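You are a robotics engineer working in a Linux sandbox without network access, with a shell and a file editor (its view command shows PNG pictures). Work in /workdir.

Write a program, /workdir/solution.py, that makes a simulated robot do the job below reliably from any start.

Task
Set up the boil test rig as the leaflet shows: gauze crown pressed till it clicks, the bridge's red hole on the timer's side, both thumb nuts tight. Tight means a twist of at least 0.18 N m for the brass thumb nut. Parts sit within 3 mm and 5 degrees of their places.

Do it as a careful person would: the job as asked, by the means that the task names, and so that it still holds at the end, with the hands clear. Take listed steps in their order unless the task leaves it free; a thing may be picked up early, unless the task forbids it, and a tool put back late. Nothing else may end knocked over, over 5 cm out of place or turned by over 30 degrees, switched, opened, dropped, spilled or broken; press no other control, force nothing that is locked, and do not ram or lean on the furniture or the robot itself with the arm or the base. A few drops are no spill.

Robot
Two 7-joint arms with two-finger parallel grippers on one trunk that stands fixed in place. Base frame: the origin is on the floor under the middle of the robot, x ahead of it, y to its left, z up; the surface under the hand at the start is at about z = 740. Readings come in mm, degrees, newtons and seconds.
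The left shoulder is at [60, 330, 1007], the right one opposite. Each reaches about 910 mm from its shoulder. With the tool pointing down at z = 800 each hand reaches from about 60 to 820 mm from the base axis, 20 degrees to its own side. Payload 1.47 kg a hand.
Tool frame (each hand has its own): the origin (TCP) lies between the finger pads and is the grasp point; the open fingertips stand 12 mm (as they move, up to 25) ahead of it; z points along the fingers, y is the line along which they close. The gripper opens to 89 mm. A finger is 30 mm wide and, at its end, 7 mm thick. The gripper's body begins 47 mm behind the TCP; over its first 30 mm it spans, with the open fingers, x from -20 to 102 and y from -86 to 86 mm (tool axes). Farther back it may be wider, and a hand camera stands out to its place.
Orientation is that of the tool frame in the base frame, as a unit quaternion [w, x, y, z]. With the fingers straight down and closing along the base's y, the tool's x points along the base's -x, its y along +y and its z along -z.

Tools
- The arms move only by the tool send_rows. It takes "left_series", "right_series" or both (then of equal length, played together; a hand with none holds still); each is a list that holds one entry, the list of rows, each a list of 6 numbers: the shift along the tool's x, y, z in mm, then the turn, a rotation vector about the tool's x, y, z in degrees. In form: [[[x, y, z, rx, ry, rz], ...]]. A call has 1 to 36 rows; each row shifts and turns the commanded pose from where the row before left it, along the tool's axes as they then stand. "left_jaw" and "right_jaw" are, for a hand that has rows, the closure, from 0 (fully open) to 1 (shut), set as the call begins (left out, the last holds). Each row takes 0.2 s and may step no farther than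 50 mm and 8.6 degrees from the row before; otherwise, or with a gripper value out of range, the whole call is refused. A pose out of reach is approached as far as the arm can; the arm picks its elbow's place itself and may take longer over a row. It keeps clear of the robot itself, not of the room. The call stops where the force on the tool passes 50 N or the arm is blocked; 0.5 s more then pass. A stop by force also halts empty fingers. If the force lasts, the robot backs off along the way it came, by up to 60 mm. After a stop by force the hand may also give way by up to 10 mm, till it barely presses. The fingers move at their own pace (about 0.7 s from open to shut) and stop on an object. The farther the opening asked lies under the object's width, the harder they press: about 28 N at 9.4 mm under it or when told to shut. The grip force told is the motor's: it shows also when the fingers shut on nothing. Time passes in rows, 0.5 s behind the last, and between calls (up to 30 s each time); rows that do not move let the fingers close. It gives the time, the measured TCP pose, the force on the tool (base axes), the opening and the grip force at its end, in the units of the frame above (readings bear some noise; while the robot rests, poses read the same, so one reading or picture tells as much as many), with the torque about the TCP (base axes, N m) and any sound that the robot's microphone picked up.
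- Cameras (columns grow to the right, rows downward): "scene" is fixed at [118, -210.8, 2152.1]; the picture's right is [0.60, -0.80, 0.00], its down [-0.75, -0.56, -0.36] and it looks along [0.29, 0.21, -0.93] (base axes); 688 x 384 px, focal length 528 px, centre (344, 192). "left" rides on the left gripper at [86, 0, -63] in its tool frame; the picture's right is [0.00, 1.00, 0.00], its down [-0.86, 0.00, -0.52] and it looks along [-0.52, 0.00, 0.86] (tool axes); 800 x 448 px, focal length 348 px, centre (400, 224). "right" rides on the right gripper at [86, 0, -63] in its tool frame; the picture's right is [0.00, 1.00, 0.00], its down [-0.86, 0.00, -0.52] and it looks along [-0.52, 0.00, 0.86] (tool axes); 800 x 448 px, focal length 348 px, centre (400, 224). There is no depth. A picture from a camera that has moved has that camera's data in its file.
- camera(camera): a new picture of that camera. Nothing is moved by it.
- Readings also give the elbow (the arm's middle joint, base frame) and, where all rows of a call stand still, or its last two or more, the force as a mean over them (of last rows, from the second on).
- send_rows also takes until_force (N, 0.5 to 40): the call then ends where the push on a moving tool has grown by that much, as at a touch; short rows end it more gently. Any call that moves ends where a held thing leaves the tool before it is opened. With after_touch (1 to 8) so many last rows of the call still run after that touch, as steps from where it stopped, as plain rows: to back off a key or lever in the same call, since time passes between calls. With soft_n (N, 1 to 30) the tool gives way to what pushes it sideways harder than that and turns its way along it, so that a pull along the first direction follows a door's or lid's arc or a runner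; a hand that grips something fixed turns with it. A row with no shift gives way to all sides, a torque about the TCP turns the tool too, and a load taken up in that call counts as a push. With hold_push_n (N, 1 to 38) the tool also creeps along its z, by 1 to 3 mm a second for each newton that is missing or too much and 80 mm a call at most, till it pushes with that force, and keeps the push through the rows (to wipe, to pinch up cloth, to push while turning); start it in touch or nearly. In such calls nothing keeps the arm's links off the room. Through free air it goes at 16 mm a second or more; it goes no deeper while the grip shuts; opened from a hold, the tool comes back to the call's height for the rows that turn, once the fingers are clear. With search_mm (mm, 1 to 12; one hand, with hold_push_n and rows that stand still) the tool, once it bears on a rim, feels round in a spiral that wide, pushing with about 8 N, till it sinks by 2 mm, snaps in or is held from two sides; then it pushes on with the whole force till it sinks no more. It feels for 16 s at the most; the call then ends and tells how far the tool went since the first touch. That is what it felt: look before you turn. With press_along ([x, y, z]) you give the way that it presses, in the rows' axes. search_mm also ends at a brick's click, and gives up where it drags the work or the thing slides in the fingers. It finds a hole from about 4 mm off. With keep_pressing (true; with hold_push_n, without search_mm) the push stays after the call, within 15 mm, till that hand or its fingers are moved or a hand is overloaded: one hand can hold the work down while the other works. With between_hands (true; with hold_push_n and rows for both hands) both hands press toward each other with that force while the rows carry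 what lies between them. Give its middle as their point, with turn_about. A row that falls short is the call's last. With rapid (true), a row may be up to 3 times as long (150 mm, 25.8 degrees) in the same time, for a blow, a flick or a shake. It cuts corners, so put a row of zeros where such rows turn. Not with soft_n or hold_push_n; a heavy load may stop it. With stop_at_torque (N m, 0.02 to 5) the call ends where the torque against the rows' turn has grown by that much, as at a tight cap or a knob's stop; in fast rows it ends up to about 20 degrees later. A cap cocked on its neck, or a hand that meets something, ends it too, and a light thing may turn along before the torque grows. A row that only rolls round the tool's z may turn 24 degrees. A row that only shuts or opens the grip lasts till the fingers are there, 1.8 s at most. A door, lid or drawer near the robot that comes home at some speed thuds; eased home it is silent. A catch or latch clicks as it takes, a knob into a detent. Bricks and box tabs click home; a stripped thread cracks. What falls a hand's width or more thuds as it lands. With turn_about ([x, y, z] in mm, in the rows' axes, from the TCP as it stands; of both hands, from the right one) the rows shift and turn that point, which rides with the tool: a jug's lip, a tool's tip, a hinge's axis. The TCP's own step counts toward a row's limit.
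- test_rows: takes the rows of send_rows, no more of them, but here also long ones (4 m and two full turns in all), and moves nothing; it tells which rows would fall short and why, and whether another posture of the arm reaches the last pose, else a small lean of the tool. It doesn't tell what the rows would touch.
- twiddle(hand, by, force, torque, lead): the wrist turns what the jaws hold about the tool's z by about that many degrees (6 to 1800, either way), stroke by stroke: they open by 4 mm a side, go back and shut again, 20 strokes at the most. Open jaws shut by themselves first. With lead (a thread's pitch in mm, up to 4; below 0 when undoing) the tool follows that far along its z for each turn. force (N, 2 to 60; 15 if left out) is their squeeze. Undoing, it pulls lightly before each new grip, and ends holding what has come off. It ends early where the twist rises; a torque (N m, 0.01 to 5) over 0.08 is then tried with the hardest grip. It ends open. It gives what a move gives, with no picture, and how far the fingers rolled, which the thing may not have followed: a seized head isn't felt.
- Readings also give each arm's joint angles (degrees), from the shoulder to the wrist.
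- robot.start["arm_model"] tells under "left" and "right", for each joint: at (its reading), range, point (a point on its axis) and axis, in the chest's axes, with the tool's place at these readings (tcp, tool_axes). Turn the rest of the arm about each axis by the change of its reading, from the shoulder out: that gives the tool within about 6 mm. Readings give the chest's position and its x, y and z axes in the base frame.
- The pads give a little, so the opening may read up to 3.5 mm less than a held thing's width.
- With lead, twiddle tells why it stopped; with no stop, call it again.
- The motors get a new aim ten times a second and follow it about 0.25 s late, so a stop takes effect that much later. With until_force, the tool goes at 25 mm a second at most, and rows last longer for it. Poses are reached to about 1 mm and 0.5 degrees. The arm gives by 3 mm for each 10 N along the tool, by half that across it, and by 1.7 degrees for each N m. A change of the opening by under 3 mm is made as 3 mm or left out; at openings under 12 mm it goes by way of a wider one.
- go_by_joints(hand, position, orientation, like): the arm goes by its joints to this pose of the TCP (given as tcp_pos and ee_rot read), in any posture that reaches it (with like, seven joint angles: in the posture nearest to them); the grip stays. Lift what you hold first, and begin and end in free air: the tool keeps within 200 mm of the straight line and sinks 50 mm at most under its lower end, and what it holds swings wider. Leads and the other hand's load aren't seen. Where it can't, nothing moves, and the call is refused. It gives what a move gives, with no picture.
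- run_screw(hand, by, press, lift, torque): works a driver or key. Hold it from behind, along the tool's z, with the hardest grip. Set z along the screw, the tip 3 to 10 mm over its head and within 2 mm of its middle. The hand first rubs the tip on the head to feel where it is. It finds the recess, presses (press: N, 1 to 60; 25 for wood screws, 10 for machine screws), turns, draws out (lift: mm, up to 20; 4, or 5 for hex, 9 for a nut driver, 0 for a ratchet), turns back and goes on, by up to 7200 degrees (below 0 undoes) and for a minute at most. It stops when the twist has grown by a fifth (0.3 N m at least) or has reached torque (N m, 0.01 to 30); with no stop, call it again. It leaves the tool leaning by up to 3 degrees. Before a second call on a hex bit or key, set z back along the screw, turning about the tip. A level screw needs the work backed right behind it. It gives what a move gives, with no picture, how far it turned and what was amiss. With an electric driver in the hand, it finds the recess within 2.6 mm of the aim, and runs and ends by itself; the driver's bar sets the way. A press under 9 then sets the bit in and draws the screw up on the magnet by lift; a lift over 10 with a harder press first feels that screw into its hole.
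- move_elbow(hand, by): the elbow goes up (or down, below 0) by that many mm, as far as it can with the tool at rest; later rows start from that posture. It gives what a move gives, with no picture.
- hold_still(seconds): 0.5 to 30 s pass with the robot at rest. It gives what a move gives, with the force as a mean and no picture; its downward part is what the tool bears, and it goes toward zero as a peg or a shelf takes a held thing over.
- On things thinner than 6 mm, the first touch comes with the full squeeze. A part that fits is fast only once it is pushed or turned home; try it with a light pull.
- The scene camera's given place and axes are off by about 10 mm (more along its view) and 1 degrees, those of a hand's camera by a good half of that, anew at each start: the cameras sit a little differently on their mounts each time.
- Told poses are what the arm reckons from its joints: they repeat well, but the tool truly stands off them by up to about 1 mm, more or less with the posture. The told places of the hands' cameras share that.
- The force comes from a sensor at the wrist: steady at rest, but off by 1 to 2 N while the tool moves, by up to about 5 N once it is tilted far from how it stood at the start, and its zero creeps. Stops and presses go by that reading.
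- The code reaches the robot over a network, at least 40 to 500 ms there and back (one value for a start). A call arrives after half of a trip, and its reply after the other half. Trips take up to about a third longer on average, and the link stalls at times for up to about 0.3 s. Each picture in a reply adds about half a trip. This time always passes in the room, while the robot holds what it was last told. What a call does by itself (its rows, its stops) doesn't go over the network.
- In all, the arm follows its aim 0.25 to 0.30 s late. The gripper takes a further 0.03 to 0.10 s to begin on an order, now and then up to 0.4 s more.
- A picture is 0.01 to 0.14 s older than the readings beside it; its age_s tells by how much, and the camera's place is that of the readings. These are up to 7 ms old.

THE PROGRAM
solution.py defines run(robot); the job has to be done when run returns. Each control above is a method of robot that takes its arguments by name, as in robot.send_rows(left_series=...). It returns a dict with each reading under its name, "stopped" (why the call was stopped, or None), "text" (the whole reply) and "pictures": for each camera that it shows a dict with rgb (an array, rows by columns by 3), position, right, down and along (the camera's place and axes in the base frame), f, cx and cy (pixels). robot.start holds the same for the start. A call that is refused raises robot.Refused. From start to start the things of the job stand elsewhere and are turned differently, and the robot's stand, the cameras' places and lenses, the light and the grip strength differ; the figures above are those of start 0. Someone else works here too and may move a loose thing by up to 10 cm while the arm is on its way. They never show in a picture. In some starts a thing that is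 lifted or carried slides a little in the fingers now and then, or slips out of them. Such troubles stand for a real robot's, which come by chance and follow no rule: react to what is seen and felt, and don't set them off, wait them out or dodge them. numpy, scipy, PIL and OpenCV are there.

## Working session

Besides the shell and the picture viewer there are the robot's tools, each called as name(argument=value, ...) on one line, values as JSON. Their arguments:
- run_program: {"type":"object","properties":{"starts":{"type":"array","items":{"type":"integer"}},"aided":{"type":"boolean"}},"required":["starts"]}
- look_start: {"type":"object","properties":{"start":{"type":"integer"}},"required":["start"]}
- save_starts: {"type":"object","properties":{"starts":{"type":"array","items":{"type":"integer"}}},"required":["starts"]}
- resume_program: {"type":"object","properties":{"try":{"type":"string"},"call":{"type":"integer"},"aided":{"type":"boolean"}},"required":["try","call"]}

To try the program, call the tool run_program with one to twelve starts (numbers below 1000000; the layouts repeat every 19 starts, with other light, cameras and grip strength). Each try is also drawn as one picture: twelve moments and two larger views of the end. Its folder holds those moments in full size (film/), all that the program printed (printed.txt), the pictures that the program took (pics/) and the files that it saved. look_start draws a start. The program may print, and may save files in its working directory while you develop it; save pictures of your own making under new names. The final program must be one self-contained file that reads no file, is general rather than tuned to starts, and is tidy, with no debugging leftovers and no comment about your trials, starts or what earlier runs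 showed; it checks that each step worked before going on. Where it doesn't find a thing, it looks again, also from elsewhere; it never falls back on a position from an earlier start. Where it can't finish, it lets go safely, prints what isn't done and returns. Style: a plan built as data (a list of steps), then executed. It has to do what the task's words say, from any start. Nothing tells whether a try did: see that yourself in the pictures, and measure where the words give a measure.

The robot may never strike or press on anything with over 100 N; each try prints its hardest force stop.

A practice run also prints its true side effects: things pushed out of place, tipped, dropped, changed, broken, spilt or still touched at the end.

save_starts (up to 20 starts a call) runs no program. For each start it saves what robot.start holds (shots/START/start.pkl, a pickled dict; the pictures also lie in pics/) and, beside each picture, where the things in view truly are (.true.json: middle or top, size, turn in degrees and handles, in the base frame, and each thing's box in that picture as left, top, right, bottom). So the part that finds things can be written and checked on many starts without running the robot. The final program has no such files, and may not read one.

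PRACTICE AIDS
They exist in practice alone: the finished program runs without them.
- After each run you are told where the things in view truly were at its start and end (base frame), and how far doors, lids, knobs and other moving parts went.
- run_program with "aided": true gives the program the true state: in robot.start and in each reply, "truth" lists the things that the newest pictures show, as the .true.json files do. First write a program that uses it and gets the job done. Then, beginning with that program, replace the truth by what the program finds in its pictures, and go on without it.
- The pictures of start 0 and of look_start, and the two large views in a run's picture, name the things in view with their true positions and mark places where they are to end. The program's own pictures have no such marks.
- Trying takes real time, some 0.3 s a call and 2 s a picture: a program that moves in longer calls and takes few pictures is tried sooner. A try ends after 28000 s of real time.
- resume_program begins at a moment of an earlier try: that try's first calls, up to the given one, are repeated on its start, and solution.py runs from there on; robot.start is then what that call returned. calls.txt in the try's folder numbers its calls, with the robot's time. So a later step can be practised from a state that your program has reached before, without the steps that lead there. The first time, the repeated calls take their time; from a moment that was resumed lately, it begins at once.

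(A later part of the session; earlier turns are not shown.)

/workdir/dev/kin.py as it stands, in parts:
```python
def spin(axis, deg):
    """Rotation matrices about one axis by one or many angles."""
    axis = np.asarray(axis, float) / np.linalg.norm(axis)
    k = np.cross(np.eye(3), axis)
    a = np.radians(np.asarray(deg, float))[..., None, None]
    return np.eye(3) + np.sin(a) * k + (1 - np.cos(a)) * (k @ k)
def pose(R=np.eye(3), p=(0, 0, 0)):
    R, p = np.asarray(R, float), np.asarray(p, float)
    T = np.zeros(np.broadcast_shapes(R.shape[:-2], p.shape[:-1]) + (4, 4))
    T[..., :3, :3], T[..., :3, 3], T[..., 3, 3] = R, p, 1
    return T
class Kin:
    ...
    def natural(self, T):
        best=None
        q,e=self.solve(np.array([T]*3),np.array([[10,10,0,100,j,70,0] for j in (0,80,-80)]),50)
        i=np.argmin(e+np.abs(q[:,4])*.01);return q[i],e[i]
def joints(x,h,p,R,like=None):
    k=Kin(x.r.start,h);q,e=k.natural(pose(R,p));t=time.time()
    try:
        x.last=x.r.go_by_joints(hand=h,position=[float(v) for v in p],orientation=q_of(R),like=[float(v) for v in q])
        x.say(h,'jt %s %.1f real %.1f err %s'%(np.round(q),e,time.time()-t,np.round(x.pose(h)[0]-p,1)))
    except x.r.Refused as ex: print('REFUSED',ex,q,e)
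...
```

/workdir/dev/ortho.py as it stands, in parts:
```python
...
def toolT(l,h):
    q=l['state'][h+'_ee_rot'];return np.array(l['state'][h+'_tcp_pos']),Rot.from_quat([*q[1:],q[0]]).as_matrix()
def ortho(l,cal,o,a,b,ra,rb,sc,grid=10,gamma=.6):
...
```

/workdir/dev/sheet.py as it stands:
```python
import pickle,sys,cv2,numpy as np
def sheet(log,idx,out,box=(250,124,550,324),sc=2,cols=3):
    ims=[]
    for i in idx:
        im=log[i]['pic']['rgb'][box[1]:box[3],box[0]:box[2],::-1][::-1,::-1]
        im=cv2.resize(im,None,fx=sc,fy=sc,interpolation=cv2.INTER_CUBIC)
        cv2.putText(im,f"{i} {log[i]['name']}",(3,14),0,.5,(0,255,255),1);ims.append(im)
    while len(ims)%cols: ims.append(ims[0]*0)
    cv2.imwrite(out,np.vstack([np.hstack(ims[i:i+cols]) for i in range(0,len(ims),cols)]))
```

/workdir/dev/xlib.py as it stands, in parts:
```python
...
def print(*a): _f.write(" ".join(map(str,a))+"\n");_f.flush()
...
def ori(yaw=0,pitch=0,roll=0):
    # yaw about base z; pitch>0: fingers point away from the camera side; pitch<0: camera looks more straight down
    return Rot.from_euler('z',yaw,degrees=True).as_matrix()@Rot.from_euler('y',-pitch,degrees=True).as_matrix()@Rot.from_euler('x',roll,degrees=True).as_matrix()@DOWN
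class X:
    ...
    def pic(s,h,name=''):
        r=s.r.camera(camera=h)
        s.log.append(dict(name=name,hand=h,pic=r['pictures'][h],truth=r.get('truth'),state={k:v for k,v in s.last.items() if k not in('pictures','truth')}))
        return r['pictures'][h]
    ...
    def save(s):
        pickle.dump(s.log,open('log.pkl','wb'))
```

View /tmp/a.png

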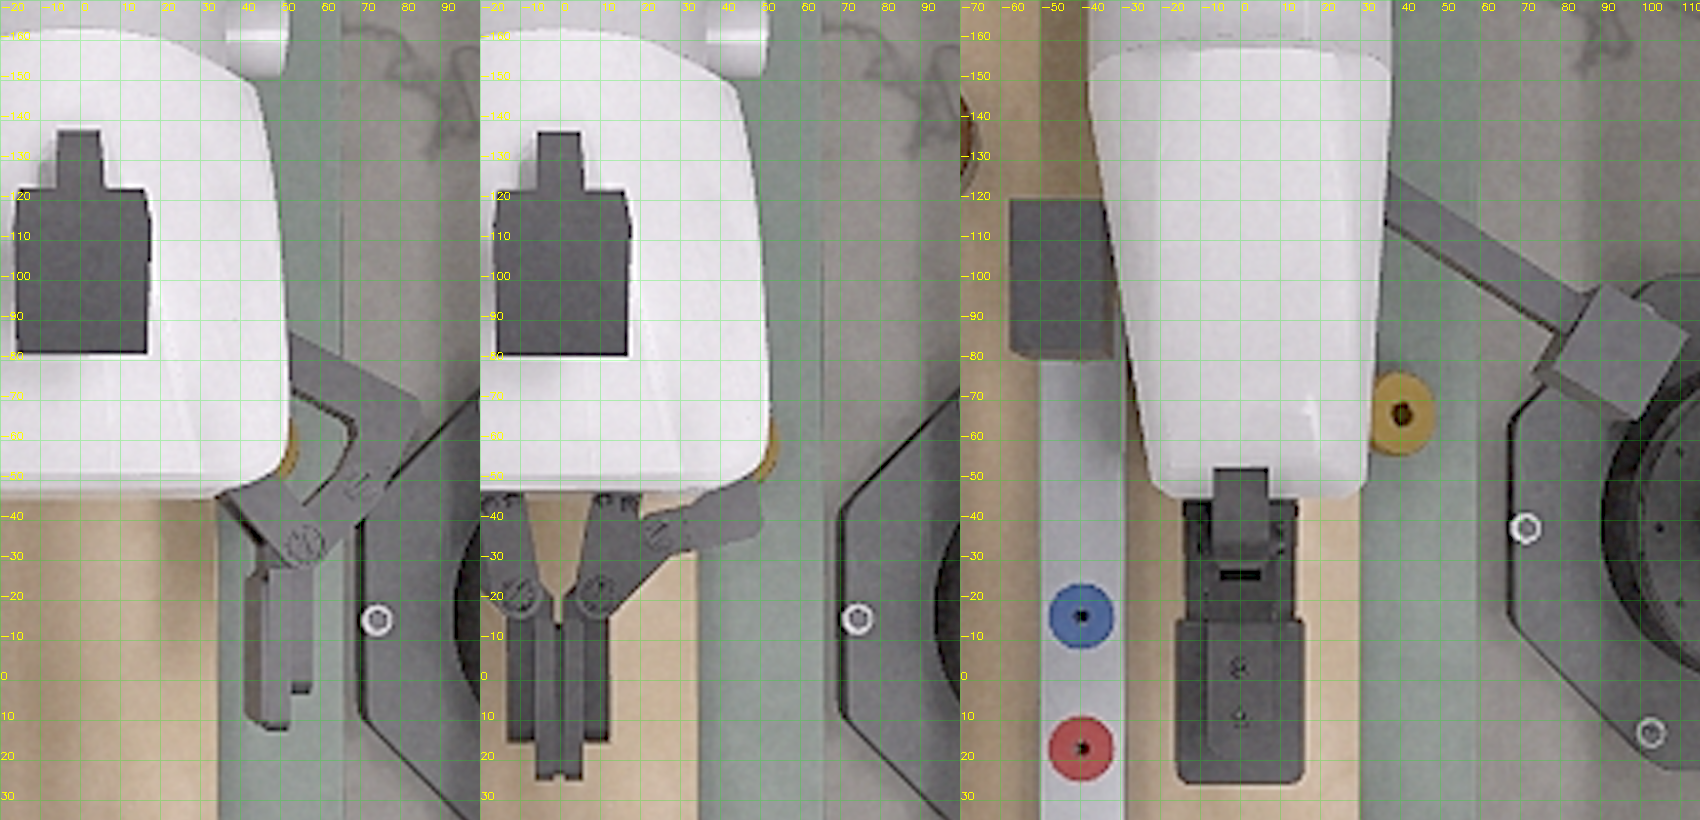

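```bash
cd /workdir; python3 - <<'E'
import sys;sys.path.insert(0,'/workdir/dev')
from ortho import *
log=pickle.load(open('runs/005_start2/log.pkl','rb'));cal=np.load('dev/cal2.npy')
def o(i,h,rb,ra=(-38,38),sc=7):
    p,R=toolT(log[i],h);return ortho(log[i],cal,p,R[:,1],R[:,2],ra,rb,sc,5,.7)
a=np.hstack([o(4,'left',(5,45)),o(6,'left',(5,45)),o(10,'right',(5,45))])
b=np.hstack([o(8,'left',(-5,75)),o(12,'right',(-5,75),(-52,40)),o(14,'right',(-5,75),(-30,30))])
cv2.imwrite('/tmp/a.png',np.vstack([a,b]))
E
```

```text
(no output)
```

View /tmp/a.png

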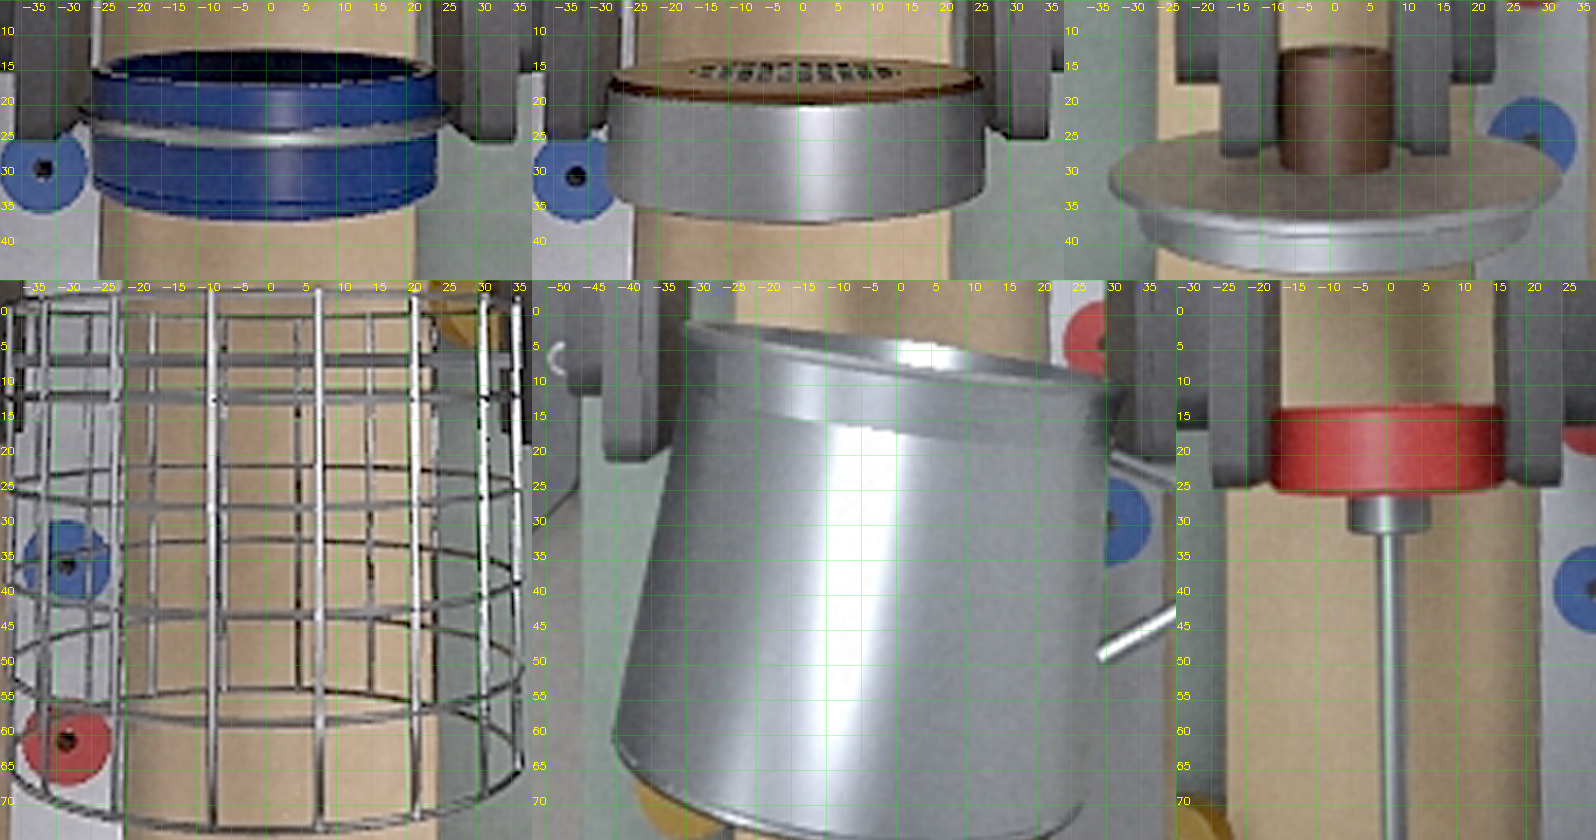

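```bash
cd /workdir; df -h . | tail -1
cat > dev/t.py <<'E'
def run(robot):
    x=X(robot);t0=time.time()
    L,Rr='left','right';K={h:Kin(robot.start,h) for h in(L,Rr)}
    for h,s in((L,1),(Rr,-1)): joints(x,h,[400,s*230,1080],ori(s*20,-8))
    for h in (L,Rr): x.pic(h,'first')
    posts=[t['centre'] for l in x.log for t in l['truth'] if t['name']=='square post']
    cx,cy=posts[0][0]+85,max(p[1] for p in posts)+255
    def view(h,name,tg,dist,yaw,pitch):
        s=K[h].side;tg=np.array([cx+tg[0],cy+s*tg[1],760.]);d=tg-K[h].points[0];ax=np.cross(d,[0,0,1])
        for lean in range(0,40,4):
            R=spin(ax,lean)@ori(s*yaw,pitch);p=tg-R@(np.array([86,0,-63])+dist*np.array([-.518,0,.855]))
            if K[h].natural(pose(R,p+d/np.linalg.norm(d)*12))[1]<.5:break
        print(name,lean);joints(x,h,p,R);x.pic(h,name)
    for h,s in((Rr,-1),(L,1)):
        if h==Rr: joints(x,L,[330,450,1050],ori(60))
        view(h,'plate',(0,0),290,0,10);view(h,'plate',(0,0),270,90,-20);view(h,'plate',(0,0),280,180,-20);view(h,'plate',(0,0),280,255,5)
        view(h,'board',(-20,230),350,265,-15);view(h,'board',(-180,200),350,180,-20);view(h,'board',(-10,280),350,100,-15)
        view(h,'board',(20,300),360,30,-10);view(h,'board',(-170,330),350,30,-20)
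        if h==Rr: joints(x,h,[330,s*450,1050],ori(s*60))
    x.save();print('real',time.time()-t0)
E
cat dev/xlib.py dev/kin.py dev/t.py > solution.py
```

```text
/dev/vda        252G  1.6G   80G   2% /
```

run_program(starts=[1,10,5], aided=true)

```text
start 1: the program ran to its end; ended at 66 s after 42 calls; force stops 0; side effects: none; picture: runs/006_start1/film.png
truly, at the start (base frame, mm): cream heat pad middle [378.0, 224.0, 756.0], turned 140.0 degrees; blue burner cup middle [412.0, 487.0, 758.0], turned 38.0 degrees; black felt wick middle [498.0, 487.0, 760.0], turned 149.0 degrees; tall mesh pot stand middle [530.0, 400.0, 784.0], turned -90.0 degrees; tapered test pot middle [364.0, -84.0, 776.0], turned 163.0 degrees; vented test pot lid middle [433.0, -200.0, 764.0], turned -90.0 degrees; half windscreen middle [690.0, 368.0, 791.0], turned -18.0 degrees; half windscreen middle [758.0, -133.0, 768.0], turned -106.0 degrees; square post middle [530.0, -155.0, 831.0], turned -90.0 degrees; square post middle [530.0, -225.0, 831.0], turned -90.0 degrees; thermometer bridge middle [485.0, 100.0, 757.0], turned -90.0 degrees; blue dial thermometer middle [571.0, -191.0, 769.0], turned 104.0 degrees; red dial thermometer middle [579.0, -245.0, 755.0], turned -15.0 degrees; yellow timer middle [412.0, -271.0, 761.0], turned -108.0 degrees; gauze crown middle [483.0, 286.0, 760.0], turned 121.0 degrees; brass thumb nut middle [438.0, 364.0, 759.0], turned -150.0 degrees
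truly, at the end (base frame, mm): cream heat pad middle [378.0, 224.0, 756.0], turned 140.0 degrees; blue burner cup middle [412.0, 487.0, 758.0], turned 38.0 degrees; black felt wick middle [498.0, 487.0, 760.0], turned 149.0 degrees; tall mesh pot stand middle [530.0, 400.0, 784.0], turned -90.0 degrees; tapered test pot middle [364.0, -84.0, 776.0], turned 163.0 degrees; vented test pot lid middle [433.0, -200.0, 764.0], turned -90.0 degrees; half windscreen middle [690.0, 368.0, 791.0], turned -18.0 degrees; half windscreen middle [758.0, -133.0, 768.0], turned -106.0 degrees; square post middle [530.0, -155.0, 831.0], turned -90.0 degrees; square post middle [530.0, -225.0, 831.0], turned -90.0 degrees; thermometer bridge middle [485.0, 100.0, 757.0], turned -90.0 degrees; blue dial thermometer middle [571.0, -191.0, 769.0], turned 104.0 degrees; red dial thermometer middle [579.0, -245.0, 755.0], turned -15.0 degrees; yellow timer middle [412.0, -271.0, 761.0], turned -108.0 degrees; gauze crown middle [483.0, 286.0, 760.0], turned 121.0 degrees; brass thumb nut middle [438.0, 364.0, 759.0], turned -150.0 degrees

start 10: the program ran to its end; ended at 60 s after 42 calls; force stops 0; side effects: none; picture: runs/006_start10/film.png
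truly, at the start (base frame, mm): cream heat pad middle [525.0, 150.0, 758.0], turned 92.0 degrees; blue burner cup middle [533.0, 223.0, 760.0], turned -90.0 degrees; black felt wick middle [472.0, 297.0, 758.0], turned -123.0 degrees; tall mesh pot stand middle [629.0, 321.0, 784.0], turned -8.0 degrees; tapered test pot middle [498.0, -193.0, 781.0], turned 150.0 degrees; vented test pot lid middle [543.0, -403.0, 764.0], turned -78.0 degrees; half windscreen middle [752.0, 206.0, 794.0], turned 50.0 degrees; half windscreen middle [823.0, -207.0, 790.0], turned 177.0 degrees; square post middle [630.0, -305.0, 831.0], turned -90.0 degrees; square post middle [630.0, -375.0, 831.0], turned -90.0 degrees; thermometer bridge middle [585.0, -50.0, 757.0], turned -90.0 degrees; blue dial thermometer middle [686.0, -331.0, 769.0], turned -149.0 degrees; red dial thermometer middle [772.0, -390.0, 810.0], turned -90.0 degrees; yellow timer middle [662.0, -245.0, 761.0], turned 141.0 degrees; gauze crown middle [635.0, 197.0, 760.0], turned -73.0 degrees; brass thumb nut middle [509.0, 53.0, 759.0], turned -4.0 degrees
truly, at the end (base frame, mm): cream heat pad middle [525.0, 150.0, 758.0], turned 92.0 degrees; blue burner cup middle [533.0, 223.0, 760.0], turned -90.0 degrees; black felt wick middle [472.0, 297.0, 758.0], turned -123.0 degrees; tall mesh pot stand middle [629.0, 321.0, 784.0], turned -8.0 degrees; tapered test pot middle [498.0, -193.0, 781.0], turned 150.0 degrees; vented test pot lid middle [543.0, -403.0, 764.0], turned -78.0 degrees; half windscreen middle [752.0, 206.0, 794.0], turned 50.0 degrees; half windscreen middle [823.0, -207.0, 790.0], turned 177.0 degrees; square post middle [630.0, -305.0, 831.0], turned -90.0 degrees; square post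 middle [630.0, -375.0, 831.0], turned -90.0 degrees; thermometer bridge middle [585.0, -50.0, 757.0], turned -90.0 degrees; blue dial thermometer middle [686.0, -331.0, 769.0], turned -149.0 degrees; red dial thermometer middle [772.0, -390.0, 810.0], turned -90.0 degrees; yellow timer middle [662.0, -245.0, 761.0], turned 141.0 degrees; gauze crown middle [635.0, 197.0, 760.0], turned -73.0 degrees; brass thumb nut middle [509.0, 53.0, 759.0], turned -4.0 degrees

start 5: the program ran to its end; ended at 66 s after 42 calls; force stops 0; side effects: none; picture: runs/006_start5/film.png
truly, at the start (base frame, mm): cream heat pad middle [329.0, 39.0, 756.0], turned 84.0 degrees; blue burner cup middle [376.0, 207.0, 760.0], turned -113.0 degrees; black felt wick middle [528.0, 121.0, 763.0], turned -112.0 degrees; tall mesh pot stand middle [513.0, 202.0, 784.0], turned -7.0 degrees; tapered test pot middle [358.0, -279.0, 781.0], turned 102.0 degrees; vented test pot lid middle [360.0, -381.0, 764.0], turned -72.0 degrees; half windscreen middle [645.0, 137.0, 790.0], turned -126.0 degrees; half windscreen middle [646.0, -330.0, 794.0], turned 119.0 degrees; square post middle [480.0, -355.0, 831.0], turned -90.0 degrees; square post middle [480.0, -425.0, 831.0], turned -90.0 degrees; thermometer bridge middle [435.0, -100.0, 757.0], turned -90.0 degrees; blue dial thermometer middle [508.0, -499.0, 757.0], turned -135.0 degrees; red dial thermometer middle [622.0, -440.0, 810.0], turned -90.0 degrees; yellow timer middle [473.0, -492.0, 757.0], turned -52.0 degrees; gauze crown middle [508.0, 298.0, 755.0], turned 90.0 degrees; brass thumb nut middle [404.0, 128.0, 759.0], turned -61.0 degrees
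truly, at the end (base frame, mm): cream heat pad middle [329.0, 39.0, 756.0], turned 84.0 degrees; blue burner cup middle [376.0, 207.0, 760.0], turned -113.0 degrees; black felt wick middle [528.0, 121.0, 763.0], turned -112.0 degrees; tall mesh pot stand middle [513.0, 202.0, 784.0], turned -7.0 degrees; tapered test pot middle [358.0, -279.0, 781.0], turned 102.0 degrees; vented test pot lid middle [360.0, -381.0, 764.0], turned -72.0 degrees; half windscreen middle [645.0, 137.0, 790.0], turned -126.0 degrees; half windscreen middle [646.0, -330.0, 794.0], turned 119.0 degrees; square post middle [480.0, -355.0, 831.0], turned -90.0 degrees; square post middle [480.0, -425.0, 831.0], turned -90.0 degrees; thermometer bridge middle [435.0, -100.0, 757.0], turned -90.0 degrees; blue dial thermometer middle [508.0, -499.0, 757.0], turned -135.0 degrees; red dial thermometer middle [622.0, -440.0, 810.0], turned -90.0 degrees; yellow timer middle [473.0, -492.0, 757.0], turned -52.0 degrees; gauze crown middle [508.0, 298.0, 755.0], turned 90.0 degrees; brass thumb nut middle [404.0, 128.0, 759.0], turned -61.0 degrees
```

```bash
cd /workdir; ls runs; for d in runs/00[678]*; do grep -E "^(plate|board|real|REF)" $d/log.txt | tr '\n' ';'; echo; done; python3 -c "
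import sys,glob;sys.path.insert(0,'dev')
from sheet import *
log=pickle.load(open(glob.glob('runs/00*_start1/log.pkl')[0],'rb'))
sheet(log,range(len(log)),'/tmp/a.png',box=(0,0,800,448),sc=.5,cols=4)
"
```

```text
002_start0
003_start0
004_start2
005_start2
006_start1
006_start10
006_start5
plate 0;plate 0;plate 0;plate 0;board 0;board 0;board 0;board 0;board 0;plate 0;plate 0;plate 0;plate 0;board 0;board 0;board 0;board 0;board 0;real 57.902592420578;
plate 0;plate 0;plate 0;plate 4;board 0;board 0;board 0;board 4;board 0;plate 0;plate 4;plate 0;plate 8;board 0;board 0;board 0;board 4;board 0;real 53.527658462524414;
plate 0;plate 0;plate 0;plate 0;board 0;board 0;board 0;board 0;board 0;plate 0;plate 0;plate 0;plate 0;board 0;board 0;board 0;board 0;board 0;real 57.25504469871521;
```

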